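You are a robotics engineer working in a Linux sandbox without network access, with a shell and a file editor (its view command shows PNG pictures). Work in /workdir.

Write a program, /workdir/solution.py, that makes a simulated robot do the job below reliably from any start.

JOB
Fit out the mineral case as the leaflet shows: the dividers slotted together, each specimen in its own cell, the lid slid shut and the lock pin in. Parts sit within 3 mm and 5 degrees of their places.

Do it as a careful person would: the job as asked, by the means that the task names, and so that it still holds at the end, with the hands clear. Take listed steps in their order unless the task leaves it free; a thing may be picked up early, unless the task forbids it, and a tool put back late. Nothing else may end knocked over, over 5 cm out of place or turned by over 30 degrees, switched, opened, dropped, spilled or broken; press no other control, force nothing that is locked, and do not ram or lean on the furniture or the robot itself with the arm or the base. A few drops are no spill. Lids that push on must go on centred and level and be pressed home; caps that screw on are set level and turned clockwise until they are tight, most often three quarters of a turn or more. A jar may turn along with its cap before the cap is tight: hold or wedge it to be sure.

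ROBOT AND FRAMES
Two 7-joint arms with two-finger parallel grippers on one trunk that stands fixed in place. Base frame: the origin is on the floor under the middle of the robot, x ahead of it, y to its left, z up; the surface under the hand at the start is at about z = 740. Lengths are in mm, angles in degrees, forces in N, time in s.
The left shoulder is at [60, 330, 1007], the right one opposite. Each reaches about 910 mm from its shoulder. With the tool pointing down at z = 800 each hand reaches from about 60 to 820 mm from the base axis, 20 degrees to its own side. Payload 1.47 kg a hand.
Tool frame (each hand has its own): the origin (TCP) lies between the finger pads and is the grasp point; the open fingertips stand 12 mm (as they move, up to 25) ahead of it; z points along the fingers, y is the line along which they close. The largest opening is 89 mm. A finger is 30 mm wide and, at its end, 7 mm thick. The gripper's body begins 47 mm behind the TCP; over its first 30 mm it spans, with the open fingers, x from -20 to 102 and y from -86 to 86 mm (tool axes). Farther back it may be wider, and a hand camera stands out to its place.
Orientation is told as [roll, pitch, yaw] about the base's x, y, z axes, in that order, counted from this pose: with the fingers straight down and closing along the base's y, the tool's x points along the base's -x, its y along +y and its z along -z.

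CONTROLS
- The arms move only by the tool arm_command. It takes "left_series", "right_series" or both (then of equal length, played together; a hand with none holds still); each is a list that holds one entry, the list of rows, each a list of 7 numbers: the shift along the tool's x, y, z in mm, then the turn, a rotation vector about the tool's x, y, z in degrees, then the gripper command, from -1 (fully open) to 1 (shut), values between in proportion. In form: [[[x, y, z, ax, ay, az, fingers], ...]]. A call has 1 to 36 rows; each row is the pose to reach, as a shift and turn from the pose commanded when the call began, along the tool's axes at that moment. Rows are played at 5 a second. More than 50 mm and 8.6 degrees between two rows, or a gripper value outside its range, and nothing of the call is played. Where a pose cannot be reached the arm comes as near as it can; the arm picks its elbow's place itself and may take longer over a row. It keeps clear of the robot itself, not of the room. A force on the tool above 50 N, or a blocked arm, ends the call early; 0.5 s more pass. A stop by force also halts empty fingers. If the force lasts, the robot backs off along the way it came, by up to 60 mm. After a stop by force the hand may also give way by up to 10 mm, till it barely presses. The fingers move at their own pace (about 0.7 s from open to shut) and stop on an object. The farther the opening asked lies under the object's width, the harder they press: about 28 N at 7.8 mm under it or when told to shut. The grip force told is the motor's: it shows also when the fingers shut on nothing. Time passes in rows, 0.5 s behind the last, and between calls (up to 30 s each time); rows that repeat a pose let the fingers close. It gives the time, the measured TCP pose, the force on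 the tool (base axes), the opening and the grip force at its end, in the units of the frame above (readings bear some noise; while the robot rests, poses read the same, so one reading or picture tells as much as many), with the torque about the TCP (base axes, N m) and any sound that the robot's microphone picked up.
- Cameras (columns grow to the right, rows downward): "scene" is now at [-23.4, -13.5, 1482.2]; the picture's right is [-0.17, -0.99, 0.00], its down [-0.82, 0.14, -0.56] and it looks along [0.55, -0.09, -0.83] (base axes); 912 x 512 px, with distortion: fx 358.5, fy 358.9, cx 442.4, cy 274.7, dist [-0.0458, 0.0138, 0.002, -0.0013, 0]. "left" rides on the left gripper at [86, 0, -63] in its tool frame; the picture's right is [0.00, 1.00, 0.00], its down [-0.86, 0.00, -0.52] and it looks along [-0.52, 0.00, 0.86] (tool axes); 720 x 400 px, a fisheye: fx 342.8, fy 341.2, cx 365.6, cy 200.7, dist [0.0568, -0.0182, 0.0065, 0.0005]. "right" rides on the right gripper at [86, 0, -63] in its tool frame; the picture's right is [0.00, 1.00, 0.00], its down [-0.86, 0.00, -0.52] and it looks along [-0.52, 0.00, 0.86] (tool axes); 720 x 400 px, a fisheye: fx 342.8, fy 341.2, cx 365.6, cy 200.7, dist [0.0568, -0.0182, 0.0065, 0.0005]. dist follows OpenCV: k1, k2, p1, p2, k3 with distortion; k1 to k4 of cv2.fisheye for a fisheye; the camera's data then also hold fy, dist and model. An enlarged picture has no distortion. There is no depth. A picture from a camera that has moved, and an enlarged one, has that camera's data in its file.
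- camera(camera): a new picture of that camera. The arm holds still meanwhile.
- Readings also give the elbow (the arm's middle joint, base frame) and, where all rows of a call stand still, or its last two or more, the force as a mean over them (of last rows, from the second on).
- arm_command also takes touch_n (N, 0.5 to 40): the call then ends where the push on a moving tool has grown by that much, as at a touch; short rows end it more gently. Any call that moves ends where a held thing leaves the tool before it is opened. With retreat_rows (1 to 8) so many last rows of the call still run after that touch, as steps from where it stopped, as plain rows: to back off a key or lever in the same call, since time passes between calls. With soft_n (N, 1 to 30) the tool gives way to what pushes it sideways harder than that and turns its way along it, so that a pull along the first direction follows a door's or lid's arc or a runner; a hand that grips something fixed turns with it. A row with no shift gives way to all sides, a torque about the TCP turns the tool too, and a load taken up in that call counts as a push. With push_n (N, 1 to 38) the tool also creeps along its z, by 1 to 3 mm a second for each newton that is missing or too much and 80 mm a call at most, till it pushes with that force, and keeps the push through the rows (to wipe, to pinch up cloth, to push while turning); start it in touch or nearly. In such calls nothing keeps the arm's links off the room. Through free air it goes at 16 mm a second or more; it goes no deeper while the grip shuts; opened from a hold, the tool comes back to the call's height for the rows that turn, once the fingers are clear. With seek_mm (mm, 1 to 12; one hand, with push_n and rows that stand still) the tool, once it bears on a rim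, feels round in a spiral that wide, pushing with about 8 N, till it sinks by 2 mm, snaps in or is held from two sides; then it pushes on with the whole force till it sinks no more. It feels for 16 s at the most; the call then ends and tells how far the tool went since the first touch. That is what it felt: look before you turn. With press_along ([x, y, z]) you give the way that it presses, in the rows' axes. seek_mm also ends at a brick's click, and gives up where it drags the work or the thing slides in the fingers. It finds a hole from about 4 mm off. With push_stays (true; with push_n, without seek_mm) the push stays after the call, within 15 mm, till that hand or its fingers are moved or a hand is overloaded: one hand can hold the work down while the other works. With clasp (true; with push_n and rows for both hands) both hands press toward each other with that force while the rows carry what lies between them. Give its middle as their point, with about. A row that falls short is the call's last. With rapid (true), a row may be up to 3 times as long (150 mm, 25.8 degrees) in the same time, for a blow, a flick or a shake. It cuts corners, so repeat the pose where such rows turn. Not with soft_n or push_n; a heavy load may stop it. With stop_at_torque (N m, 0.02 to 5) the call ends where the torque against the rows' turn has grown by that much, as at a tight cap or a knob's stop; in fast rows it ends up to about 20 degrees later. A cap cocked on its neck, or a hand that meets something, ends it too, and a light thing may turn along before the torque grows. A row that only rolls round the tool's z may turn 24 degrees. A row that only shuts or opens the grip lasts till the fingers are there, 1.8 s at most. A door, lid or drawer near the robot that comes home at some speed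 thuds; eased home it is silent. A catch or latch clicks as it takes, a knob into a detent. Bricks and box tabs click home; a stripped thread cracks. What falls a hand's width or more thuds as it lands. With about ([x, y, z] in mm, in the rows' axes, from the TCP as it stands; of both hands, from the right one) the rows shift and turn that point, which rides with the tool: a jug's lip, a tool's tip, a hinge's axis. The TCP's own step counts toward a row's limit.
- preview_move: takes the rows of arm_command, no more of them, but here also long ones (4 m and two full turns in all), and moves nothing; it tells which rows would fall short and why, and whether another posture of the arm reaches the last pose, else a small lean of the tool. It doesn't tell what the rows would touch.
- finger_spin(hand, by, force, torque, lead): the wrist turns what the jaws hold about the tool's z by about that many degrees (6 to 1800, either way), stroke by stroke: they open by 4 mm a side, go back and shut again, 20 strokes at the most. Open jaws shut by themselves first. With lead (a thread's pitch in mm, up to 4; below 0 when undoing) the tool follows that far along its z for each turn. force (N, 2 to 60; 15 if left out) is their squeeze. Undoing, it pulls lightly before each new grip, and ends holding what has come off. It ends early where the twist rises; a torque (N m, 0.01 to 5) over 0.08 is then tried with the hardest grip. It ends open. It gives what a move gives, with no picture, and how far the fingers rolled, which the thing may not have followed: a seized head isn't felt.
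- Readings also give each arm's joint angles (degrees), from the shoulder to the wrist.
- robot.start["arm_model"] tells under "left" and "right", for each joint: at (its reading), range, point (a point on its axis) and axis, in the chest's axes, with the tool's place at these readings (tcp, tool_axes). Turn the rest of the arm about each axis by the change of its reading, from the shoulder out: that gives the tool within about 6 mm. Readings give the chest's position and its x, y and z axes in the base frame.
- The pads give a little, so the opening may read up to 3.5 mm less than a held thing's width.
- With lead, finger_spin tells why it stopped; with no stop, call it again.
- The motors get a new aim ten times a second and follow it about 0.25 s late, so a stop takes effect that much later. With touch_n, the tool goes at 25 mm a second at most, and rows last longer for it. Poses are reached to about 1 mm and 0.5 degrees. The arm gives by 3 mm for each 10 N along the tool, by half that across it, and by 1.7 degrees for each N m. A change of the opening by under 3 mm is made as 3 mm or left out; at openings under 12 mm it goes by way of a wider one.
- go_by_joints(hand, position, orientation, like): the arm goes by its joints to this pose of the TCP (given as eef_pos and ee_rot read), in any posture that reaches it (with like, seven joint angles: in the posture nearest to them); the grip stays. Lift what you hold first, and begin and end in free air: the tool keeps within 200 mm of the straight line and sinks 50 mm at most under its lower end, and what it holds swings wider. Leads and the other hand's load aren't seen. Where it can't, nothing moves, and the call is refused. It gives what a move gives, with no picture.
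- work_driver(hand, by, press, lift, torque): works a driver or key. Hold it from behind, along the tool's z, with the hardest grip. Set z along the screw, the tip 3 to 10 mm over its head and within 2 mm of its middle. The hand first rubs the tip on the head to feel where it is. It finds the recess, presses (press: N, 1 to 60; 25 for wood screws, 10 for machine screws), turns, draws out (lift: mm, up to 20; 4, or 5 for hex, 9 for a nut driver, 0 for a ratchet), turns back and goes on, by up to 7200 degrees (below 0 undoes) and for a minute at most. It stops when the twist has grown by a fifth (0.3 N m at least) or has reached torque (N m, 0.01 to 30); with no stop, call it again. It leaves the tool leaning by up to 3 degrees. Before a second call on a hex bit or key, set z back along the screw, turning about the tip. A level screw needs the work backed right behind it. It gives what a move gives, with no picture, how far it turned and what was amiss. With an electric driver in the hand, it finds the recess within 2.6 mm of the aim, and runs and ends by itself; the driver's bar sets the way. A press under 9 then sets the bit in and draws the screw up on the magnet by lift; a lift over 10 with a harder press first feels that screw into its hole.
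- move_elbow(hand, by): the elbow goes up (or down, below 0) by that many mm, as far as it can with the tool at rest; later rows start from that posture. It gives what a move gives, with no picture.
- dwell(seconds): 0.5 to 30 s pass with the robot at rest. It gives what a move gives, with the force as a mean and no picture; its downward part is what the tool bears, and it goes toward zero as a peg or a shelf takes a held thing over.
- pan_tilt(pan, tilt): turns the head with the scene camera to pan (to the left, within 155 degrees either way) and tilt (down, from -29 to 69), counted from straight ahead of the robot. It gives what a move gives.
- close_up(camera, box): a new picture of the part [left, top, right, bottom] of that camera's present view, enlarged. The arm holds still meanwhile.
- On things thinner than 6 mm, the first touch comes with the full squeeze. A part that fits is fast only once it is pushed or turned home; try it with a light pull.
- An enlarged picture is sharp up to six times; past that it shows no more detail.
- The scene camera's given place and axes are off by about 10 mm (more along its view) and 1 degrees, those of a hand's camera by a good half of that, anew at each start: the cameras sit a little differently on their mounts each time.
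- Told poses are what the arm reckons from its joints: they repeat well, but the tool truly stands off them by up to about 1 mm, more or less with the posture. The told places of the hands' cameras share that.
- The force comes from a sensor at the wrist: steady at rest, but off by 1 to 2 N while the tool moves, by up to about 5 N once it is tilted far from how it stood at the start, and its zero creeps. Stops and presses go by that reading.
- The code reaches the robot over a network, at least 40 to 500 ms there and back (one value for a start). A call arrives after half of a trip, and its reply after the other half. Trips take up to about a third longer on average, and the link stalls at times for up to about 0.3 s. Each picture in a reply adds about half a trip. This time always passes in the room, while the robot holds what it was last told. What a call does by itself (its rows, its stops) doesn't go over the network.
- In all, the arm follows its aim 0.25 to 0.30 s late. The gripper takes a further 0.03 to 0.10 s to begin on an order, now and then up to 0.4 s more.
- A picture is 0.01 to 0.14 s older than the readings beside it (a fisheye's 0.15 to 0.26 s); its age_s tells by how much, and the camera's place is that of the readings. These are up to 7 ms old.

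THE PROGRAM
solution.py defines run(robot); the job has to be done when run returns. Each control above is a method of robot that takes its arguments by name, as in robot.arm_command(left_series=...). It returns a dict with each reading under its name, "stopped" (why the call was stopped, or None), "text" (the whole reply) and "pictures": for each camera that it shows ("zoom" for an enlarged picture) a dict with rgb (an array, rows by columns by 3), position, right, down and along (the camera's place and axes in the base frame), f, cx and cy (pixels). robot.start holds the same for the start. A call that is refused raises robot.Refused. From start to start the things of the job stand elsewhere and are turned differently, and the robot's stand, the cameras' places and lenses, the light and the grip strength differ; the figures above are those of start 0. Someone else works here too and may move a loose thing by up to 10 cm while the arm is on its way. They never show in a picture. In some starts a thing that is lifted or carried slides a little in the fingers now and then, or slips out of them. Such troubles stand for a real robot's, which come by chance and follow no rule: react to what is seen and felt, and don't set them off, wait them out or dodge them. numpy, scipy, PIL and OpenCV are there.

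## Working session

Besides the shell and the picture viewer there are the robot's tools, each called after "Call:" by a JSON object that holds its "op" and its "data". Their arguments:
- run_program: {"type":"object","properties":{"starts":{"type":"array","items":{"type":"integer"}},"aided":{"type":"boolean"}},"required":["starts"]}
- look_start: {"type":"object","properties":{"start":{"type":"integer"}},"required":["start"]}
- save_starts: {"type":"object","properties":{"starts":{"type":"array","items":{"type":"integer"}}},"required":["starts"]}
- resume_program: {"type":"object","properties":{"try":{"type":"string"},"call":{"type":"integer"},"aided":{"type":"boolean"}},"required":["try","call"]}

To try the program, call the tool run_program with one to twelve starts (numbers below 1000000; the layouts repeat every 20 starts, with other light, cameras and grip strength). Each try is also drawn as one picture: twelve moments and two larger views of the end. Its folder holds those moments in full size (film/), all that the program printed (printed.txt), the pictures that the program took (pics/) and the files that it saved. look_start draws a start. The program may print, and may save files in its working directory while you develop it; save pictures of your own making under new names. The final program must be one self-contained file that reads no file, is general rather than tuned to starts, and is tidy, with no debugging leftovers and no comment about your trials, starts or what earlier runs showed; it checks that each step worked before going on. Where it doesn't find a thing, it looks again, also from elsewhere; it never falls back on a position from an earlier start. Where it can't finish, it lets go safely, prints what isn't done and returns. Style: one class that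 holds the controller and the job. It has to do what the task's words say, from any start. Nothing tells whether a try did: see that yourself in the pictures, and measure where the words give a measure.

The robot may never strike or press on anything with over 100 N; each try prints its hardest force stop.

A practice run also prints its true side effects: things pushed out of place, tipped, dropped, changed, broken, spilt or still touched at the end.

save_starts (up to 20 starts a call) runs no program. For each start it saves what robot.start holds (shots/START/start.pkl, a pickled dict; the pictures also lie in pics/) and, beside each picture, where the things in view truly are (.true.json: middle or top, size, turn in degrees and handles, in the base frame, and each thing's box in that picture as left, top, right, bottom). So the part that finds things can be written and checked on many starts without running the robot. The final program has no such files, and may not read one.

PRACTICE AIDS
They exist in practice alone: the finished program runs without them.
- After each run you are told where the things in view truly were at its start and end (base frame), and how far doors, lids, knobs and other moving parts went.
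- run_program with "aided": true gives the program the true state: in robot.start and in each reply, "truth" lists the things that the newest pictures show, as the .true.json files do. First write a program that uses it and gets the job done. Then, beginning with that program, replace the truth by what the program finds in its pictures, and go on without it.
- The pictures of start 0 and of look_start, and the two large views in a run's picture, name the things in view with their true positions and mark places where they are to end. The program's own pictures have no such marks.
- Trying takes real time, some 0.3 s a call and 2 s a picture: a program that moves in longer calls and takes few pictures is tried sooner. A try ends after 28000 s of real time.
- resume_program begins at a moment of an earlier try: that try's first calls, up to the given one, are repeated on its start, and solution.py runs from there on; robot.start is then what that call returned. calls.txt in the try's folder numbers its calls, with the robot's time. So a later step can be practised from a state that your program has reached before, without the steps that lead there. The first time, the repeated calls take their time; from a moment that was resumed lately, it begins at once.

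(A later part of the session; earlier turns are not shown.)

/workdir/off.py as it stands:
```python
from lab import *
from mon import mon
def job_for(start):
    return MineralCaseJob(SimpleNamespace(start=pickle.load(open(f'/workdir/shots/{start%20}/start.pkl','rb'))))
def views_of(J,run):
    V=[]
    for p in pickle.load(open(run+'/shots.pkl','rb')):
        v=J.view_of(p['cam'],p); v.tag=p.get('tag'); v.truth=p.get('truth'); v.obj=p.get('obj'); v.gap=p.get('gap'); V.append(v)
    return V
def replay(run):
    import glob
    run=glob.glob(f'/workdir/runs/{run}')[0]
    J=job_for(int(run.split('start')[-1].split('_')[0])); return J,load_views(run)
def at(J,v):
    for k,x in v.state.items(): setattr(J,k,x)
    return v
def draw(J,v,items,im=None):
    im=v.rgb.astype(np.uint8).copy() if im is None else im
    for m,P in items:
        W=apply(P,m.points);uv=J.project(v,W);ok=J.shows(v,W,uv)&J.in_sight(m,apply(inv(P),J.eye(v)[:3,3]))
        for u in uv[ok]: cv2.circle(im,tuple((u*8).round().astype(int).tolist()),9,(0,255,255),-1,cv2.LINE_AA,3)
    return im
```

```bash
cd /workdir; cat src/60_table.py
```

```text
    # ---------------------------------------------------------------- the map of the table

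    def map_table(self):
        """Marks all that is not bare felt, and measures the distances to the cards that stand behind."""
        points = self.lattice(np.eye(4), MAP_X, MAP_Y, TABLE)
        rgb = cv2.GaussianBlur(self.sample(self.look("scene"), points)[0], (0, 0), 0.8) + 10.0
        middle = (abs(points[..., 0] - 540.0) < 110.0) & (abs(points[..., 1]) < 350.0)
        tone = np.log(rgb / np.median(rgb[middle], 0))
        hue = tone - tone.mean(-1, keepdims=True)
        other = ndimage.binary_opening((norm(hue, axis=-1) > 0.13) | (tone.mean(-1) > 0.5), np.ones((2, 2)))
        patches, _ = ndimage.label(ndimage.binary_opening(~other, np.ones((3, 3))))
        self.occupied = ~np.isin(patches, patches[middle & (patches > 0)])
        if self.loose.get("lid"):
            self.occupied |= self.area(self.loose["lid"][0], 130.0, 94.0)
        pale = ndimage.binary_fill_holes((tone[..., 2] > 0.6) & (points[..., 0] > 560.0) | (points[..., 0] > 990.0))
        self.to_cards = 5.0 * ndimage.distance_transform_edt(~ndimage.binary_opening(pale, np.ones((15, 15))))

    def area(self, pose, half_x, half_y):
        """The map's cells within a rectangle about this pose."""
        local = self.lattice(inv(pose), MAP_X, MAP_Y)
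        return (abs(local[..., 0]) < half_x) & (abs(local[..., 1]) < half_y)

    @staticmethod
    def map_at(layer, points):
        rows, columns = (np.clip(np.round((points[..., k] - axis[0]) / 5.0).astype(int), 0, len(axis) - 1)
                         for k, axis in ((1, MAP_Y), (0, MAP_X)))
        return layer[rows, columns]

    def clear_of_cards(self, points, margin):
        """The cards lean back, so a point may lie the farther behind their feet the higher it is."""
        return self.map_at(self.to_cards, points - np.outer(points[:, 2] - TABLE, (CARD_SLOPE, 0, 0))).min() > margin

    def specimen_areas(self):
        return {name: self.area(poses[0], 33.0, 33.0) for name, poses in self.loose.items() if name in CELLS and poses}

    def free_spots(self, near, room, taken=False):
        """Spots of bare felt with that much room round them; the near and roomy ones come first."""
        blocked = np.any([self.occupied | taken, self.area(self.case, 130.0, 100.0),
                          *self.specimen_areas().values()], 0)
        clearance = 5.0 * ndimage.distance_transform_edt(np.pad(~blocked, 1))[1:-1:3, 1:-1:3]
        points = self.lattice(np.eye(4), MAP_X, MAP_Y, TABLE)[::3, ::3][clearance > room]
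        cost = norm(points[:, :2] - near[:2], axis=1) - 4.0 * np.minimum(clearance[clearance > room], room + 25.0)
        return points[np.argsort(cost)]

    # ---------------------------------------------------------------- finding the parts

    def table_views(self):
        self.park()
        return [self.look("scene", corners((x - 190, x + 190), (y - 270, y + 270), TABLE))
                for x in (380, 680) for y in (320, -90, -500)]

    def survey(self):
        """Finds the case and all loose parts with the scene camera."""
        views = self.table_views()
        fit = self.find(self.case_model(), views, self.case, 130.0, np.arange(-30, 31, 2), 2.0)
        if norm(step_of(inv(self.case) @ fit.pose)) > 4.0:
            self.case = fit.pose
        left = [kind for kind, _ in DIVIDER_SEATS[self.seated:]]
        whole = flat(540.0, -100.0, TABLE, 0.0), (330.0, 680.0)
        self.loose = {name: self.spot(name, views, *whole) for name in {*left, "pin", "lid"}}
        self.map_table()
        self.loose.update(self.spot_specimens([name for name in CELLS if name not in self.filled], views, *whole))

    def beside_case(self, pose, margin):
        x, y, _ = abs(apply(inv(self.case), pose[:3, 3]))
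        return x > 122.5 + margin or y > 92.0 + margin

    def spot(self, name, views, frame, span):
        """Places where a part seems to lie, the likeliest first."""
        if name in CELLS:
            return self.spot_specimens([name], views, frame, span).get(name, [])
        model = self.models[name]
        if name == "lid":
            found = self.search(model, views, frame, span, np.arange(0, 360, 2), 2.5, 8, 60.0)
            least = 0.65 if self.lid_on else 0.5
            poses = [it.pose for it in found if self.beside_case(it.pose, 40.0) and it.match > least][:2]
            if name in self.slips and not self.lid_on:
                slip = self.slips[name]
                fallen = flat(*slip.point, yaw_of(slip.loose[name][0]) + slip.turn)
                poses.append(self.leaning_lid(views, fallen, 220.0).pose)
            return poses
        frame = frame @ shift(0, 0, 7.0)
        if name == "pin":
            turns = np.arange(0, 360, 10)
            found = [it for it in self.search(model, views, frame, span, turns, 1.5, 12, 40.0)
                     if self.beside_case(it.pose, 0.0)]
            if name in self.slips:
                on_lid = self.case @ shift(0, 0, LEDGE + 11.0)
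                found += self.search(model, views, on_lid, (110.0, 85.0), turns, 1.5, 3, 40.0)
            return [it.pose for it in sorted(found, key=lambda it: -it.match) if it.match > 0.35][:5]
        found = self.search(model, views, frame, span, np.arange(0, 180, 1.5), 1.5, 8, 20.0)
        return [it.pose for it in found if self.beside_case(it.pose, 10.0) and it.match > 0.45][:4]

    def spot_specimens(self, names, views, frame, span):
        """Finds specimens by their square bases and shares these names out among them by their colours."""
        model = self.models["base"]
        known = [poses[0] for name, poses in self.loose.items() if name in CELLS and name not in names and poses]
        found = [it for it in self.search(model, views, frame, span, np.arange(0, 90, 6), 1.5, 24, 55.0)
                 if it.match > 0.6 and self.beside_case(it.pose, 15.0) and self.map_at(self.to_cards, it.pose[:3, 3])
                 and all(norm((it.pose - other)[:2, 3]) > 20.0 for other in known)]
        if not (found and names):
            return {}
        poses = [self.track(model, it.pose, views).pose for it in found]
        unlike = np.array([self.unlikeness(self.colour(views, pose), names) for pose in poses])
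        cost = np.minimum(unlike, 6.0) + 0.05 * unlike - [[it.match] for it in found]
        return {names[column]: [self.label_to_front(views, poses[row], 1.55)]
                for row, column in zip(*linear_sum_assignment(cost))}

    def colour(self, views, pose):
        """A specimen's colour against that of its own base, which cancels the light's."""
        def values(points):
            samples = [self.sample(view, points) for view in views]
            return np.concatenate([rgb[shown] for rgb, shown in samples] + [np.ones((1, 3))])

        across = np.linspace(-7.0, 7.0, 8)
        mineral = values(np.vstack([self.lattice(pose, across, across, z) for z in (10, 14, 18)]))
        base = values(np.vstack([self.lattice(pose @ rot("z", turn), np.linspace(-20, 20, 15), [20.0], BASE_TOP)
                                 for turn in (0, 90, 180, 270)]))
        return np.log((np.median(mineral, 0) + 10.0) / (np.percentile(base, 65, axis=0) + 10.0))

    @staticmethod
    def unlikeness(colour, names):
        off = np.array([colour - COLOURS[name] for name in names])
        return np.hypot(norm(off - off.mean(1, keepdims=True), axis=1) / 0.12, off.mean(1) / 0.3)

    def label_to_front(self, views, pose, threshold):
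        """Turns a specimen's pose so that the side with the print is its front. If no side
        shows print above the threshold, the label lies behind the mineral."""
        sides, prints = [pose @ rot("z", turn) for turn in (0, 90, 180, 270)], []
        strip = self.lattice(np.eye(4), np.arange(-14.0, 14.1, 0.5), np.arange(-21.0, -16.9, 0.5), BASE_TOP)
        for side in sides:
            contrasts, seen = [], 0.0
            for view in views:
                tone, shown = self.sample(view, apply(side, strip), view.tone.mean(-1))
                shown &= ~self.hidden(strip.reshape(-1, 3), apply(inv(side), self.eye(view)[:3, 3]),
                                      [(-14, 14, -13, 15, BASE_TOP, 28)]).reshape(shown.shape)
                seen = max(seen, shown.mean())
                if shown.mean() > 0.4:
                    change = 100.0 * abs(tone[:, 2:] - tone[:, :-2]) / tone[:, 1:-1]
                    contrasts.append(np.percentile(change[shown[:, 1:-1]], 65))
            prints.append(max(contrasts, default=threshold - 0.3 * seen))
        return sides[int(np.argmax(prints))]

    @staticmethod
    def printed(name):
        """A name as ink, much as its label bears it."""
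        letters = []
        for letter in name.upper():
            glyph = cv2.putText(np.zeros((60, 60), np.uint8), letter, (5, 45), cv2.FONT_HERSHEY_TRIPLEX, 1.5, 255, 2)
            left, _, width, _ = cv2.boundingRect(glyph)
            letters.append(cv2.resize(glyph[:, left - 1:left + width + 1], (LETTER_WIDTHS.get(letter, 30), 60)))
        return np.hstack(letters) / np.float32(255.0)

    @staticmethod
    def word_shape(ink):
        """A word's pattern of ink, whatever its size, as a unit vector."""
        left, top, width, height = cv2.boundingRect((ink > 0.55).astype(np.uint8))
        ink = ink[top:top + max(height, 1), left:left + max(width, 1)]
        ink = cv2.GaussianBlur(cv2.resize(ink, (128, 16), interpolation=cv2.INTER_AREA), (0, 0), 1.5, sigmaY=1.0)
        ink = (ink - ink.mean(1, keepdims=True)).ravel()
        return ink / (norm(ink) + 1e-6)

    def read_label(self, view, pose):
        """The name on a specimen's label, or None if it cannot be read, and its pose with the label in front."""
        strip = self.lattice(np.eye(4), np.arange(-18.4, 18.4, 0.2), np.arange(-16.6, -21.5, -0.2), BASE_TOP + 0.5)
        best = 0.55, None, self.label_to_front([view], pose, 6.0)
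        for side in (pose @ rot("z", turn) for turn in (0, 90, 180, 270)):
            grey = self.sample(view, apply(side, strip))[0].mean(-1) + 1.0
            ink = 1.0 - grey / cv2.morphologyEx(grey, cv2.MORPH_CLOSE, np.ones((1, 25), np.uint8))
            shape = self.word_shape(ink / max(np.percentile(ink, 97), 0.1))
            best = max(best, *((shape @ word, name, side) for name, word in self.words.items()), key=lambda it: it[0])
        return best[1:]

    # ---------------------------------------------------------------- finding a part that has slipped

    def obstacles(self):
        """The case, and the lid and the specimens on the table, each as a pose with boxes."""
        boxes = {"lid": self.models["lid"].boxes,
                 **dict.fromkeys(CELLS, [(-25, 25, -25, 25, 0, BASE_TOP), (-15, 15, -15, 15, 0, 30)])}
        return [(self.case, self.case_model().boxes + [(-120, 120, -90, 90, 0, FLOOR + 1.0)])] + [
            (poses[0], boxes[name]) for name, poses in self.loose.items() if name in boxes and poses]

    def still_racked(self):
        """The rack's slots that have not been emptied, each as a pose with the box of the longest divider left."""
        slots = [last @ shift(0, y, 0) for last, _ in self.rack[-1:] for y in range(-120, 121, 30)]
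        return [(slot, self.models[kind].boxes) for kind, _ in DIVIDER_SEATS[self.seated + 1:][:1] for slot in slots
                if self.map_at(self.occupied, slot[:3, 3])
                and all(norm((slot - pose)[:2, 3]) > 10.0 for pose, _ in self.rack)]

    def covered(self, points, things, up=(0, 0, 1)):
        """Which points lie in or under one of these things."""
        return np.any([self.hidden(apply(inv(at), points), apply(inv(at), 1e6 * np.array(up)), boxes, -0.5)
                       for at, boxes in things], 0)

    def hindrance(self, pose, gap, things, margin=0.0):
        """How many points of the hand, at this pose and opening and with this margin round its fingers,
        have one of the things or the rack's rails in their way."""
        tip, across = self.fingertip(gap) + margin, np.linspace(-15.0 - margin, 15.0 + margin, 9)
        side = np.vstack([corners(across, gap / 2.0 + np.array(out) + margin * np.sign(np.array(out) - 3), tip - up)
                          for out, up in (((0, 3, 6), 0), ((9, 12), 8), ((0, 12), 25), ((25,), 48), ((45,), 58))])
        points = apply(pose, np.vstack([side, side * (1, -1, 1), corners(np.arange(-20, 106, 25), (-30, 0, 30), -47)]))
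        return (self.covered(points, things + self.rack, -pose[:3, 2]) | (points[:, 2] < TABLE - 1.0 - margin)).sum()

    def views_round(self, slip):
        """Close-ups from four sides of where a part slipped, with the obstacles screened off."""
        views, circle = [], [apply(flat(*slip.point, turn), (160, 0, 0)) for turn in range(0, 360, 30)]
        for turn in (135, 45, -45, -135):
            if (pose := self.viewpoint(slip.hand, slip.point, 190.0, turn, back=50.0)) is not None:
                self.go(slip.hand, pose, FULL_GAP)
                views.append(self.look(slip.hand, circle, 0.0))
                views[-1].screens += self.obstacles()
        return views

    def strays(self, model, views, shade, point):
        """The fits of a plate that may be the part that slipped near this point, the best first."""
        if len(views) < 2:
            return []
        shades = [shade(view.tone) - np.median(shade(view.tone)) for view in views]
        tints = [np.clip(2.0 * image / np.percentile(image, 99.0), 0.0, 1.0) for image in shades]
        seated = [(self.case @ seat, np.add(self.models[kind].boxes, (0, 0, -3, 3, 0, 0)))
                  for kind, seat in DIVIDER_SEATS[:self.seated]]
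        things = self.obstacles() + seated
        supports = things + self.rack + self.still_racked()

        def credible(fit):
            below = apply(shift(0, 0, -6) @ fit.pose, model.points)
            rests = below[:, 2].min() < TABLE or self.covered(below, supports).any()
            return fit.score > (0.55 if rests else 0.75) and self.clear_of_cards(below, 5.0)

        return list(filter(credible, self.polish(model, views, tints, self.roam(model, views, tints, point), things)))

    def sunk(self, views, cell):
        """The pose of a specimen that has dropped to the floor of this cell, or None.
        Its base is nearly as bright as the dividers' tops, while the floor is dark."""
        def red(scale, height):
            ring = apply(seat, model.points[None] * (scale, scale, 0.0) + (0, 0, height))
            values = np.concatenate([rgb[shown, 0] for rgb, shown in (self.sample(view, ring) for view in views)])
            return np.median(values) + 10.0 if len(values) > 100 else np.nan

        model, seat = self.models["base"], self.case @ cell
        fit = self.track(model, seat, views, (3, 3, 3, 10, 10, 3), 2.0)
        pale = red(0.8, 4.0) > 0.42 * red(1.15, DIVIDER_HEIGHT + 2.5)
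        low = tilt_of(fit.pose) < 9.0 and abs(fit.pose[2, 3] - seat[2, 3]) < 3.0
        return self.label_to_front(views, fit.pose, 6.0) if pale and low and fit.score > 0.7 and fit.seen > 60 else None

    def look_further(self, slip):
        """Moves the next search for a slipped part on: to where the table was bare before and is so no longer,
        to the case, and to where the part was picked up."""
        known = np.any([slip.occupied, self.area(self.case, 140.0, 110.0), *self.specimen_areas().values()], 0)
        fresh = ndimage.gaussian_filter(1.0 * (self.occupied & ~ndimage.binary_dilation(known)), 4.0)
        points = self.lattice(np.eye(4), MAP_X, MAP_Y, TABLE).reshape(-1, 3)
        patch = points[np.argmax(fresh.ravel() - norm(points - slip.point, axis=1) / 2000.0)]
        slip.point = np.r_[(patch, self.case[:, 3], slip.origin[:, 3])[slip.searches % 3][:2], TABLE]
        slip.searches += 1

    def leaning_lid(self, views, pose, span):
        """The best fit near this pose of a lid that may have come down on something."""
        whole_case = (self.case, [(-124, 124, -94, 94, 0, RIM - 1.0)])
        views = [SimpleNamespace(**{**vars(view), "screens": view.screens + [whole_case]}) for view in views]
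        rests = [shift(0, 0, z) for z in (0.0, 13.0, RIM)] + [
            shift(0, 0, 1.8 * tilt) @ rot("z", way) @ rot("x", tilt) @ rot("z", -way)
            for tilt in (4, 9, 15, 21) for way in range(0, 360, 45)]
        for reach, turns in ((span, np.arange(-40, 41, 2)), (25.0, np.arange(-4, 5, 2))):
            level = flat(*pose[:2, 3], TABLE, yaw_of(pose))
            fit = max((self.find(self.models["lid"], views, level @ rest, reach, turns, 2.5, 2, (10, 10, 10, 5, 5, 5))
                       for rest in rests), key=lambda fit: fit.score - 50.0 / (fit.seen + 1))
            pose = fit.pose
        return fit

    def mineral_side(self, views, plate):
        """A specimen's pose from that of its base. The base's underside shows no edges."""
        plate, changes = plate @ rot("x", 180.0 * (plate[2, 2] < 0.0)), [1.0]
        for view in views:
            eye = apply(inv(plate), self.eye(view)[:3, 3])
            if eye[2] > 0.4 * norm(eye):
                tone, shown = self.sample(view, self.lattice(plate, *[np.arange(-19.0, 20.0)] * 2, 2.0), view.tone)
                change = norm(np.concatenate(np.gradient(np.log(tone), axis=(0, 1)), -1), axis=-1)
                changes.extend(change[ndimage.binary_erosion(shown, iterations=2, border_value=1)])
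        plain = np.percentile(changes, 85) < 0.06
        return plate @ rot("x", 180.0 * plain) @ shift(0, 0, -4)

    # ---------------------------------------------------------------- going to a part

    def candidates(self, name):
        """Where to look for a part: where it was seen, where a new survey sees it, and where
        the hands' cameras see it from above."""
        yield from list(self.loose.get(name, []))
        self.survey()
        yield from list(self.loose.get(name, []))
        likely = ([self.slips[name].point[:2]] if name in self.slips else []) + [self.case[:2, 3] + (150.0, 0.0)]
        for x, y in likely + [(x, y) for y in (-550, -200, 100, 380) for x in (420, 640)]:
            for hand in SHOULDER if y < 0 else reversed(SHOULDER):
                if (pose := self.viewpoint(hand, (x, y, TABLE), 220.0)) is not None:
                    self.go(hand, pose, FULL_GAP)
                    yield from self.spot(name, [self.look(hand)], flat(x - 30.0, y, TABLE, 0.0), (170.0, 260.0))[:1]
                    break

    def inspect(self, hand, name, pose):
        """A part's exact pose from a close-up, or None if it is not about there. If a specimen's label
        bears another name, the two have been mistaken for each other, and the other's place is returned."""
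        model = self.models["base" if name in CELLS else name]
        view = self.look(hand, np.vstack([apply(shift(*offset) @ pose, model.points)
                                          for offset in corners((-15, 15), (-15, 15))]))
        if name in DIVIDER_LENGTH:
            fit = self.find(model, [view], pose, (25.0, 14.0), np.arange(-3, 3.1, 1), 1.0, spread=FLAT_ON_TABLE)
        elif name == "lid":
            fit = self.find(model, [view], pose, 25.0, np.arange(-4, 4.1, 1), 1.5, spread=FLAT_ON_TABLE)
            if fit.score < 0.8 and name in self.slips:
                fit = max(fit, self.leaning_lid([view], pose, 40.0), key=lambda fit: fit.score)
        else:
            fit = self.find(model, [view], pose, 22.0, np.arange(-20, 21, 4), 1.0,
                            spread=ON_TABLE if name == "pin" else FLAT_ON_TABLE)
        if fit.score < (0.8 if name == "long" else 0.7):
            if name == "pin" and name in self.slips:
                self.topple_pin(hand, view, pose)
            return None
        read, pose = self.read_label(view, fit.pose) if name in CELLS else (None, fit.pose)
        if read in (None, name):
            return pose
        self.loose[name], self.loose[read] = self.loose.get(read, []), [pose]
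        return next((other for other in self.loose[name] if norm((other - pose)[:2, 3]) > 20.0), None)

    def approach(self, name, plan, opening, distance):
        """Brings a hand over a part. plan names the hand and the grip for a pose of the part."""
        self.sought = name
        for pose in self.candidates(name):
            for _ in range(4):
                if (choice := plan(pose)) is None:
                    break
                hand, grip = choice
                self.go(hand, self.stand_off(hand, pose @ grip, distance), opening)
                expected, pose = pose, self.inspect(hand, name, pose)
                if pose is None:
                    break
                if norm(step_of(inv(expected) @ pose)) < 15.0:
                    others = [other for other in self.loose.get(name, []) if norm((other - pose)[:2, 3]) > 20.0]
                    self.loose[name] = [pose] + others
                    if name in CELLS:
                        self.slips.pop(name, None)
                    return hand, grip, pose
        raise RuntimeError("it is nowhere to be seen within reach")
```

```bash
cd /workdir; sed -n 1,330p src/80_job.py
```

```text
    # ---------------------------------------------------------------- dividers

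    def seat_divider(self, number):
        self.bring_case(self.fillable)
        kind, seat = DIVIDER_SEATS[number]
        held = self.recover_divider(kind)
        held = self.take_divider(kind) if held is None else held
        for _ in range(3):
            if self.enter_divider(kind, seat, held):
                self.release("right", 14.0)
                self.seated = number + 1
                return
            held = self.level_divider(kind, held)
        raise RuntimeError("it does not go into its slots")

    def level_divider(self, kind, held):
        """Presses the divider on a wall's top, which sets it level in the fingers and tells its height in them."""
        wall = self.case @ WALL_TOPS[kind]
        level = wall @ self.better_end(kind, wall) @ inv(held)
        self.carry("right", shift(0, 0, 30) @ level)
        self.feel("right", shift(0, 0, -8) @ level, 10.0)
        self.move("right", shift(0, 0, 4) @ self.aim["right"])
        return held @ shift(0, 0, 8.0 - self.feel("right", shift(0, 0, -8) @ level, 10.0))

    def better_end(self, kind, pose):
        """The turn to that end of a divider at which the right wrist grips it more easily."""
        return min((np.eye(4), rot("z", 180.0)),
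                   key=lambda end: abs(self.roll("right", pose @ end @ DIVIDER_GRIP[kind])))

    def take_divider(self, kind):
        """Lifts a divider from the rack and returns its pose in the tool's frame.
        If none stands there, the next try looks for one that has fallen over."""
        def plan(pose):
            return self.choose([self.better_end(kind, pose) @ DIVIDER_GRIP[kind]], [pose], ["right"])

        try:
            hand, grip, pose = self.approach(kind, plan, 18.0, 110.0)
        except RuntimeError:
            if self.rack and kind not in self.slips:
                slot = self.rack[-1][0] @ self.better_end(kind, self.rack[-1][0]) @ DIVIDER_GRIP[kind]
                self.note_slip("right", slot, slot)
            raise
        self.grasp(hand, pose @ grip, (1.0, 6.0), 14.0, 7.0)
        held = inv(self.aim[hand]) @ pose
        self.rack.append((self.loose[kind].pop(0), RAILS))
        self.lift(hand)
        return held

    def enter_divider(self, kind, seat, held):
        """Lowers the divider in the right hand into its slots, and tells whether it is down in them.
        It has 1 mm of play between the walls, so its ends go in one after the other."""
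        hand, half, end = "right", DIVIDER_LENGTH[kind] / 2.0, self.better_end(kind, self.case @ seat)
        held = self.align(hand, seat @ end @ shift(6, 0, 0), held, 58.0,
                          lambda view, pose: self.held_divider(view, pose, half))

        def hover(along, height, dip):
            return (self.case @ seat @ shift(along - half, 0, height) @ rot("y", -dip) @ shift(half, 0, 0)
                    @ end @ inv(held))

        dip = 4.0 if kind == "short" else 1.0
        self.move(hand, hover(2.5, 51.0, dip))
        if not self.move(hand, hover(2.5, 39.0, dip), hover(-0.5, 38.0, dip), hover(-0.5, 27.0, dip),
                         hover(0.0, 26.0, 0.0), stride=1.8, turn=1.5, touch_n=6.0):
            return False
        above = self.feel(hand, hover(0.0, -4.0, 0.0), 6.0, 3.0) - 4.0
        if 2.5 < above < 14.0:
            self.feel(hand, hover(0.0, -8.0, 0.0), 20.0)
            self.move(hand, shift(0, 0, 4) @ self.aim[hand])
            above = self.feel(hand, hover(0.0, -4.0, 0.0), 6.0) - 4.0
        return above < 3.5 and self.gap(hand) > 1.5

    def held_divider(self, view, pose, half):
        """The end that lies under the camera tells where the divider is."""
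        sides = self.outline([((1 - half, -2, 20), (12 - half, -2, 20), 0.5),
                              ((12 - half, 2, 20), (1 - half, 2, 20), 0.5)], 0.0)
        end = [((-half, 1.0, 0), (-half, -1.0, 0), 0.1)]
        for edges, spread in ((sides, (0, 5, 0, 0, 0, 0)), (end, (10, 0, 0, 0, 0, 0))):
            pose = self.track(self.edge_model(edges, [], SHADES["wood on green"]), pose, [view], spread, 5.0).pose
        return pose

    def recover_divider(self, kind):
        """Takes up a divider that has slipped from the fingers and returns its pose in the tool's frame.
        Returns None if there is none, or if one from the rack had better be taken first to make room."""
        slip = self.slips.get(kind)
        if slip is None or self.search_is_due(slip, 1):
            return None
        self.sought, racked, fallen = kind, [], []
        for fit in self.strays(self.bar_model(kind), self.views_round(slip), SHADES["brass"], slip.point):
            stands = tilt_of(fit.pose) > 75.0 and abs(fit.pose[2, 3] - TABLE - 17.0) < 2.5
            in_line = abs(fit.pose[:3, 0] @ self.rack[0][0][:3, 1]) < 0.05
            (racked if stands and in_line and self.beside_case(fit.pose, 10.0) else fallen).append(fit.pose)
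        if any(tilt_of(pose) > 86.0 and abs(apply(inv(pose), slip.origin[:3, 3])[2]) < 3.0 for pose in racked):
            del self.slips[kind]
        if not (fallen and kind in self.slips):
            self.look_further(slip)
            return None
        turn = max((0, 90, 180, 270), key=lambda turn: (fallen[0] @ rot("x", turn))[2, 2])
        width, bar = 4.0 if turn % 180 else DIVIDER_HEIGHT, fallen[0] @ rot("x", turn)
        bank = np.degrees(np.arctan2(bar[2, 1], bar[2, 2]))
        bar = bar @ rot("x", np.clip(bank, -15.0, 15.0) - bank)
        things = self.obstacles() + self.still_racked() + self.bumps
        options = [(self.hindrance(middle @ grip, width + room, things), abs(x) / 30.0 - room / 5.0,
                    middle, grip, width + room)
                   for middle in (bar, bar @ rot("z", 180.0)) for x in np.arange(0.0, DIVIDER_LENGTH[kind] / 2.0, 6.0)
                   for grip in grips(-x, 0, 2, (0,)) if self.usable("right", middle @ grip) for room in (12.0, 6.0)]
        self.require(options, "it has fallen out of reach")
        hindered, _, middle, grip, opening = min(options, key=lambda option: sum(option[:2]) + self.random.random())
        if hindered and slip.left_for != self.seated and kind in dict(DIVIDER_SEATS[self.seated + 1:]):
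            slip.left_for = self.seated
            return None
        slip.tries += 1
        self.go("right", middle @ grip @ shift(0, 0, -60), opening)
        self.grasp("right", middle @ grip @ shift(0, 0, 6), (width - 4.0, width + 2.5), opening, 8.5)
        held = inv(self.aim["right"]) @ middle
        self.lift("right")
        self.carry("right", shift(0, 0, 900.0 - self.aim["right"][2, 3]) @ self.aim["right"])
        try:
            self.go_by_joints("left", *BEFORE_HANDOVER)
            self.hand_over(kind, held, width)
        finally:
            self.set_gap("left", 60.0)
            self.move("left", self.aim["left"] @ shift(0, 0, -60), BEFORE_HANDOVER[0], stride=25.0)
            self.go_by_joints("left", *PARKED["left"])
        self.load.origin = self.slips.pop(kind).origin
        return inv(DIVIDER_GRIP[kind])

    def hand_over(self, kind, held, width):
        """The left hand takes the divider by its end and turns its notches the right way,
        and the right hand takes it back by its faces. held is the pose of its middle in the right tool."""
        half = DIVIDER_LENGTH[kind] / 2.0
        middle = flat(*apply(HANDOVER, (0, 0, half + 2.0)), 90.0)
        self.carry("right", middle @ inv(held))
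        start = HANDOVER @ rot("z", 0.0 if width > 4.0 else -90.0)
        self.move("left", start @ shift(0, 0, -60), gap=60.0)
        self.grasp("left", start, (1.0, 6.5), 60.0)
        self.set_gap("right", width + 12.0)
        self.move("right", shift(0, 0, 50) @ self.aim["right"], stride=12.0)
        self.move("right", middle @ DIVIDER_GRIP[kind] @ shift(0, 0, -90), gap=60.0)
        self.require(self.move("left", HANDOVER) and self.gap("left") > 1.5, "it was lost between the hands")
        model = self.bar_model(kind)
        view = self.look("right", apply(middle, model.points), 30.0)
        fit = max((self.track(model, middle @ shift(x, y, 0), [view], (10, 10, 0.5, 0, 0, 5))
                   for x in (0, -4, 4) for y in (0, -4, 4, -8, 8)), key=lambda fit: fit.score)
        self.require(fit.score > 0.5, "it is not seen in the left hand")
        notched = 0.0
        for x in NOTCHES[kind]:
            tone, shown = self.sample(view, self.lattice(fit.pose, (x - 8.0, x, x + 8.0), (-6.0, 6.0), 2.0), view.tone)
            notched += shown.all() * np.diff(norm(tone[:, 1] - tone[:, ::2].mean(1), axis=1))[0]
        bar = fit.pose @ rot("x", -90.0 if (notched > 0.0) == (kind == "long") else 90.0)
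        turned = HANDOVER @ rot("z", np.copysign(90.0, bar[0, 2]))
        self.require(self.move("left", turned) and self.gap("left") > 1.5, "it was lost between the hands")
        goal = turned @ inv(HANDOVER) @ bar @ shift(0, 0, -DIVIDER_HEIGHT / 2.0) @ DIVIDER_GRIP[kind]
        self.move("right", goal @ shift(0, 0, -50), gap=18.0)
        self.grasp("right", goal, (1.0, 6.0), 14.0)

    # ---------------------------------------------------------------- specimens

    def place_specimen(self, name):
        if name in self.filled:
            return
        self.bring_case(self.fillable)

        def direct(pose):
            return self.choose(SQUARE_GRIPS, [pose, self.case @ CELLS[name]], ["right"]) or self.choose(
                SQUARE_GRIPS, [pose, self.case @ CELLS[name]], ["left"])

        def plan(pose):
            return direct(pose) or self.choose(SPECIMEN_GRIPS, [pose])

        for _ in range(4):
            hand, grip, pose = self.approach(name, plan, 46.0, 65.0)
            if tilt_of(grip) < 1.0 and abs(grip[1, 1]) > 0.9 and self.usable(hand, self.case @ CELLS[name] @ grip):
                break
            self.relay(name, hand, grip, pose)
        else:
            raise RuntimeError("no hand reaches both it and its cell")
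        held = self.pick_specimen(hand, grip, pose)
        for _ in range(3):
            held = self.align(hand, CELLS[name], held, 52.0, self.held_specimen)
            goal = self.case @ CELLS[name] @ inv(held)
            self.move(hand, shift(0, 0, 49) @ goal)
            self.feel(hand, shift(0, 0, 25) @ goal, 4.0, 4.0)
            entered = self.feel(hand, shift(0, 0, 15) @ goal, 3.0, 1.5) < 1.5
            if entered and self.feel(hand, shift(0, 0, -1.5) @ goal, 4.0) < 9.0:
                self.release(hand, self.gap(hand) + 5.0, 75.0)
                self.note_filled(name)
                self.refit_case(self.look(hand))
                return
        raise RuntimeError("it does not go into its cell")

    def pick_specimen(self, hand, grip, pose):
        """Lifts a specimen and returns its pose in the tool's frame."""
        self.grasp(hand, pose @ grip, (14.0, 36.0), 46.0)
        self.lift(hand, 15.0)
        view = self.look(hand, apply(self.aim[hand] @ inv(grip), corners((-32, 32), (-32, 32))))
        model, spread = self.models["specimen"], (5, 5, 3, 0, 0, 10)
        expected = view.tool @ inv(grip) @ shift(0, 2, 0)
        rough = self.find(model, [view], expected, 6.0, np.arange(-12, 13, 3), 0.7, 4, spread)
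        fits = [self.track(model, rough.pose @ rot("z", turn), [view], spread, 1.75) for turn in (-4, 4)]
        return inv(view.tool) @ max(rough, *fits, key=lambda fit: fit.score).pose

    def held_specimen(self, view, pose):
        """A specimen can slide in the fingers only along their pads."""
        model = self.models["specimen"]
        fits = [self.track(model, pose @ shift(x, 0, z), [view], (5, 0, 5, 0, 0, 0), 1.5)
                for z in (0, -2, -4, -6, 2) for x in (0, -3, 3)]
        fit = max(fits, key=lambda fit: fit.score - 0.01 * norm(fit.pose[:3, 3] - pose[:3, 3]))
        return self.track(model, fit.pose, [view], (1, 1, 0, 0, 0, 3), 0.7).pose

    def relay(self, name, hand, grip, pose, taken=False, opening=46.0):
        """Moves a specimen to a free spot from which the right hand can take it to its cell.
        If there is none, it moves another one away from such a spot instead."""
        cell = self.case @ CELLS[name]
        upright = [option for option in SQUARE_GRIPS if self.usable("right", cell @ option)] or SQUARE_GRIPS

        def first_suitable(spots, spare):
            places = (flat(*spot, yaw_of(pose) + turn) for spot in spots
                      for turn in (0, 30, -30, 60, -60, 90, -90, 135, -135, 180))
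            return next((place for place in places if self.usable(hand, place @ grip, 10.0)
                         and self.choose(upright, [place], ["right"], spare)), None)

        for room, spare in ((48.0, 40.0), (42.0, 10.0)):
            place = first_suitable(self.free_spots((pose[:3, 3] + cell[:3, 3]) / 2.0, room, taken), spare)
            if place is not None:
                self.grasp(hand, pose @ grip, (opening / 3.0 - 3.0, opening - 1.0), opening, 5.0, (2.5, -2.5))
                self.lift(hand)
                self.set_down(hand, place @ grip)
                self.loose[name] = [place]
                return
        others = [other for other in self.specimen_areas() if hand == "left" and other != name
                  and first_suitable([self.loose[other][0][:3, 3]], 30.0) is not None]
        self.require(others, "there is no free spot to pass it on")
        other = min(others, key=lambda other: self.loose[other][0][1, 3])
        self.relay(other, *self.approach(other, lambda it: self.choose(SPECIMEN_GRIPS, [it], ["right"]), 46.0, 65.0))

    def recover_specimen(self, name):
        """Stands a specimen that has slipped on a free spot, unless it has landed in its own place,
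        or upright on the table with room round it."""
        def upright(pose):
            return pose[2, 2] > 0.99 and pose[2, 3] < TABLE + 3.5

        slip = self.slips[name]
        if self.search_is_due(slip, 3):
            return
        self.sought, self.loose = name, {**slip.loose, name: []}
        views = self.views_round(slip)
        sunk = [pose for other, cell in CELLS.items()
                if other not in self.filled and (pose := self.sunk(views, cell)) is not None]
        if any(norm(step_of(inv(self.case @ CELLS[name]) @ pose)) < 12.0 for pose in sunk):
            self.note_filled(name)
            return
        poses = sunk or [self.mineral_side(views, fit.pose)
                         for fit in self.strays(self.plate_model(), views, SHADES["white"], slip.point)]
        self.look_further(slip)
        if not poses:
            return
        pose = self.label_to_front(views, min(poses, key=upright), 6.0)
        pose = dict(self.read_label(view, pose) for view in views).get(name, pose)
        if upright(pose):
            pose = flat(*pose[:2, 3], TABLE, yaw_of(pose))
            self.loose[name] = [pose]
            if not self.hindrance(pose @ SQUARE_GRIPS[0], 46.0, self.obstacles()):
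                return
        if not self.beside_case(pose, 0.0):
            self.locate_case(slip.hand)
        slip.point, slip.tries = np.r_[pose[:2, 3], TABLE], slip.tries + 1
        hand, grip, opening, rest = self.plan_rescue(name, pose, self.obstacles())
        self.tried += [pose @ grip, pose @ grip @ rot("z", 180.0)]
        self.go(hand, pose @ grip @ shift(0, 0, -60), opening)
        self.relay(name, hand, rest @ grip, pose @ inv(rest), opening=opening)
        if self.loose.get(name):
            slip.hand, slip.point, slip.tries = hand, self.loose[name][0][:3, 3], 0
        self.require(rest[2, 2] > 0.6, f"the {name} is not upright yet")

    @staticmethod
    def stray_grips(name):
        """Grips on a specimen's mineral, on its base's edges and on its base's faces. With each come the width
        that it takes, the opening, the pose in which it leaves the specimen, and how doubtful it is.
        A specimen that is left tipped by up to 50 degrees drops onto its base; any other is taken up again."""
        def tipped(side, angle):
            hinge = side @ shift(-23.5, 0, 2)
            return hinge @ rot("y", -angle) @ inv(hinge)

        for turn, x, z, lean, room in product(range(0, 360, 45), (0, 9, -9), (16, 21), range(-45, 46, 15), (18, 9, 5)):
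            width, doubt = {0: (MINERAL_WIDTHS[name], 0.0), 90: (28.0, 2.0)}.get(turn % 180, (31.0, 5.0))
            doubt += abs(x) / 7.0 + (z - 16.0) / 3.0 + abs(lean) / 30.0 + 15.0 / room
            yield rot("z", turn) @ grips(x, 0, z, (0,), (lean,))[0], width, width + room, np.eye(4), doubt
        for side in (rot("z", turn) for turn in (0, 90, 180, 270)):
            for x, back, lean, (turn, way, most) in product((3, 15), (0, 7, 14), range(70, 191, 10),
                                                            ((0, 1, 50), (180, -1, 30))):
                grip = side @ grips(x, 0, 4, (turn,), (way * lean,))[0] @ shift(-way * back, 0, 0)
                doubt = 2.0 + (x + back) / 12.0 + min((lean - most) / 18.0, 4.0) ** 2
                yield grip, 47.0, 57.0, tipped(side, lean - most), doubt
            for y, turn, lean, askew in product((0, 12, -12), (0, 180), (0, 20, -20, 40, -40), (0, 15, -15)):
                grip = side @ shift(19.5, y, 3) @ rot("xz", (90 + askew, 90)) @ grips(0, 0, 0, (turn,), (lean,))[0]
                doubt = 7.0 + abs(y) / 12.0 + abs(lean) / 20.0 + abs(askew) / 7.0
                yield grip, BASE_TOP, 17.0, tipped(side, 45.0), doubt

    def plan_rescue(self, name, pose, things):
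        """The best of those grips for a specimen at this pose: its hand, the grip, the opening and the rest."""
        options = []
        for (grip, width, opening, rest, doubt), hand in product(self.stray_grips(name), SHOULDER):
            tool = pose @ grip
            if tool[2, 2] < -0.58 and self.usable(hand, tool):
                doubt += tilt_of(tool) / 15.0 + (hand == "left") + 2.0 * (not self.usable(hand, tool, 80.0))
                doubt += sum(8.0 / (1.0 + norm(step_of(inv(tried) @ tool) / 20.0) ** 2) for tried in self.tried)
                options.append((doubt, width, hand, grip, opening, rest))
        least, best = np.inf, None
        for doubt, width, hand, grip, opening, rest in sorted(options, key=lambda option: option[0]):
            if doubt < least:
                doubt += next((cramped * (1 + met / 20) for margin, cramped in CRAMPED for gap in (opening, width)
                               if (met := self.hindrance(pose @ grip, gap, things, margin))), 0.0)
            if doubt < least:
                least, best = doubt, (hand, grip, opening, rest)
        self.require(best, f"the {name} has fallen where no hand can take it")
        return best

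    def note_filled(self, name):
        self.filled.append(name)
        self.loose.pop(name, None)
        self.slips.pop(name, None)

    # ---------------------------------------------------------------- lid and pin

    def slide_lid(self):
        if self.loose["lid"] or not self.lid_on:
            self.lid_on = False
            self.enter_lid()
        self.shut_lid(tuple(SHOULDER))
```

```bash
cd /workdir; ls runs/057_start82/pics/*.png | tail -24 | tr '\n' ' '; cat v.py mon.py
```

```text
runs/057_start82/pics/538_zoom.png runs/057_start82/pics/539_zoom.png runs/057_start82/pics/540_zoom.png runs/057_start82/pics/541_scene.png runs/057_start82/pics/542_scene.png runs/057_start82/pics/546_zoom.png runs/057_start82/pics/554_zoom.png runs/057_start82/pics/555_zoom.png runs/057_start82/pics/556_zoom.png runs/057_start82/pics/557_zoom.png runs/057_start82/pics/558_zoom.png runs/057_start82/pics/559_zoom.png runs/057_start82/pics/560_scene.png runs/057_start82/pics/561_scene.png runs/057_start82/pics/565_zoom.png runs/057_start82/pics/573_zoom.png runs/057_start82/pics/574_zoom.png runs/057_start82/pics/575_zoom.png runs/057_start82/pics/576_zoom.png runs/057_start82/pics/577_zoom.png runs/057_start82/pics/578_zoom.png runs/057_start82/pics/579_scene.png runs/057_start82/pics/580_scene.png runs/057_start82/pics/584_zoom.png import sys
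from off import *
J,V=replay(sys.argv[1]); ns=[int(a) for a in sys.argv[2:]]
if not ns: print([(n,v.by) for n,v in V.items()])
else: mon([V[n].rgb.astype(np.uint8) for n in ns],2 if len(ns)<7 else 3,w=1400)
import sys,pickle,cv2,numpy as np
def mon(ims,cols,out='pics/a.png',w=None):
    h=max(i.shape[0] for i in ims); W=max(i.shape[1] for i in ims)
    ims=[np.pad(i,((0,h-i.shape[0]),(0,W-i.shape[1]),(0,0))) for i in ims]
    while len(ims)%cols: ims.append(np.zeros_like(ims[0]))
    M=np.vstack([np.hstack(ims[k:k+cols]) for k in range(0,len(ims),cols)])
    if w: M=cv2.resize(M,(w,int(M.shape[0]*w/M.shape[1])),interpolation=cv2.INTER_AREA)
    cv2.imwrite(out,M[...,::-1])
if __name__=='__main__':
    S=pickle.load(open(sys.argv[1]+'/shots.pkl','rb'))
    mon([S[int(k)]['rgb'] for k in sys.argv[2].split(',')],int(sys.argv[3]),w=int(sys.argv[4]) if len(sys.argv)>4 else None)
```

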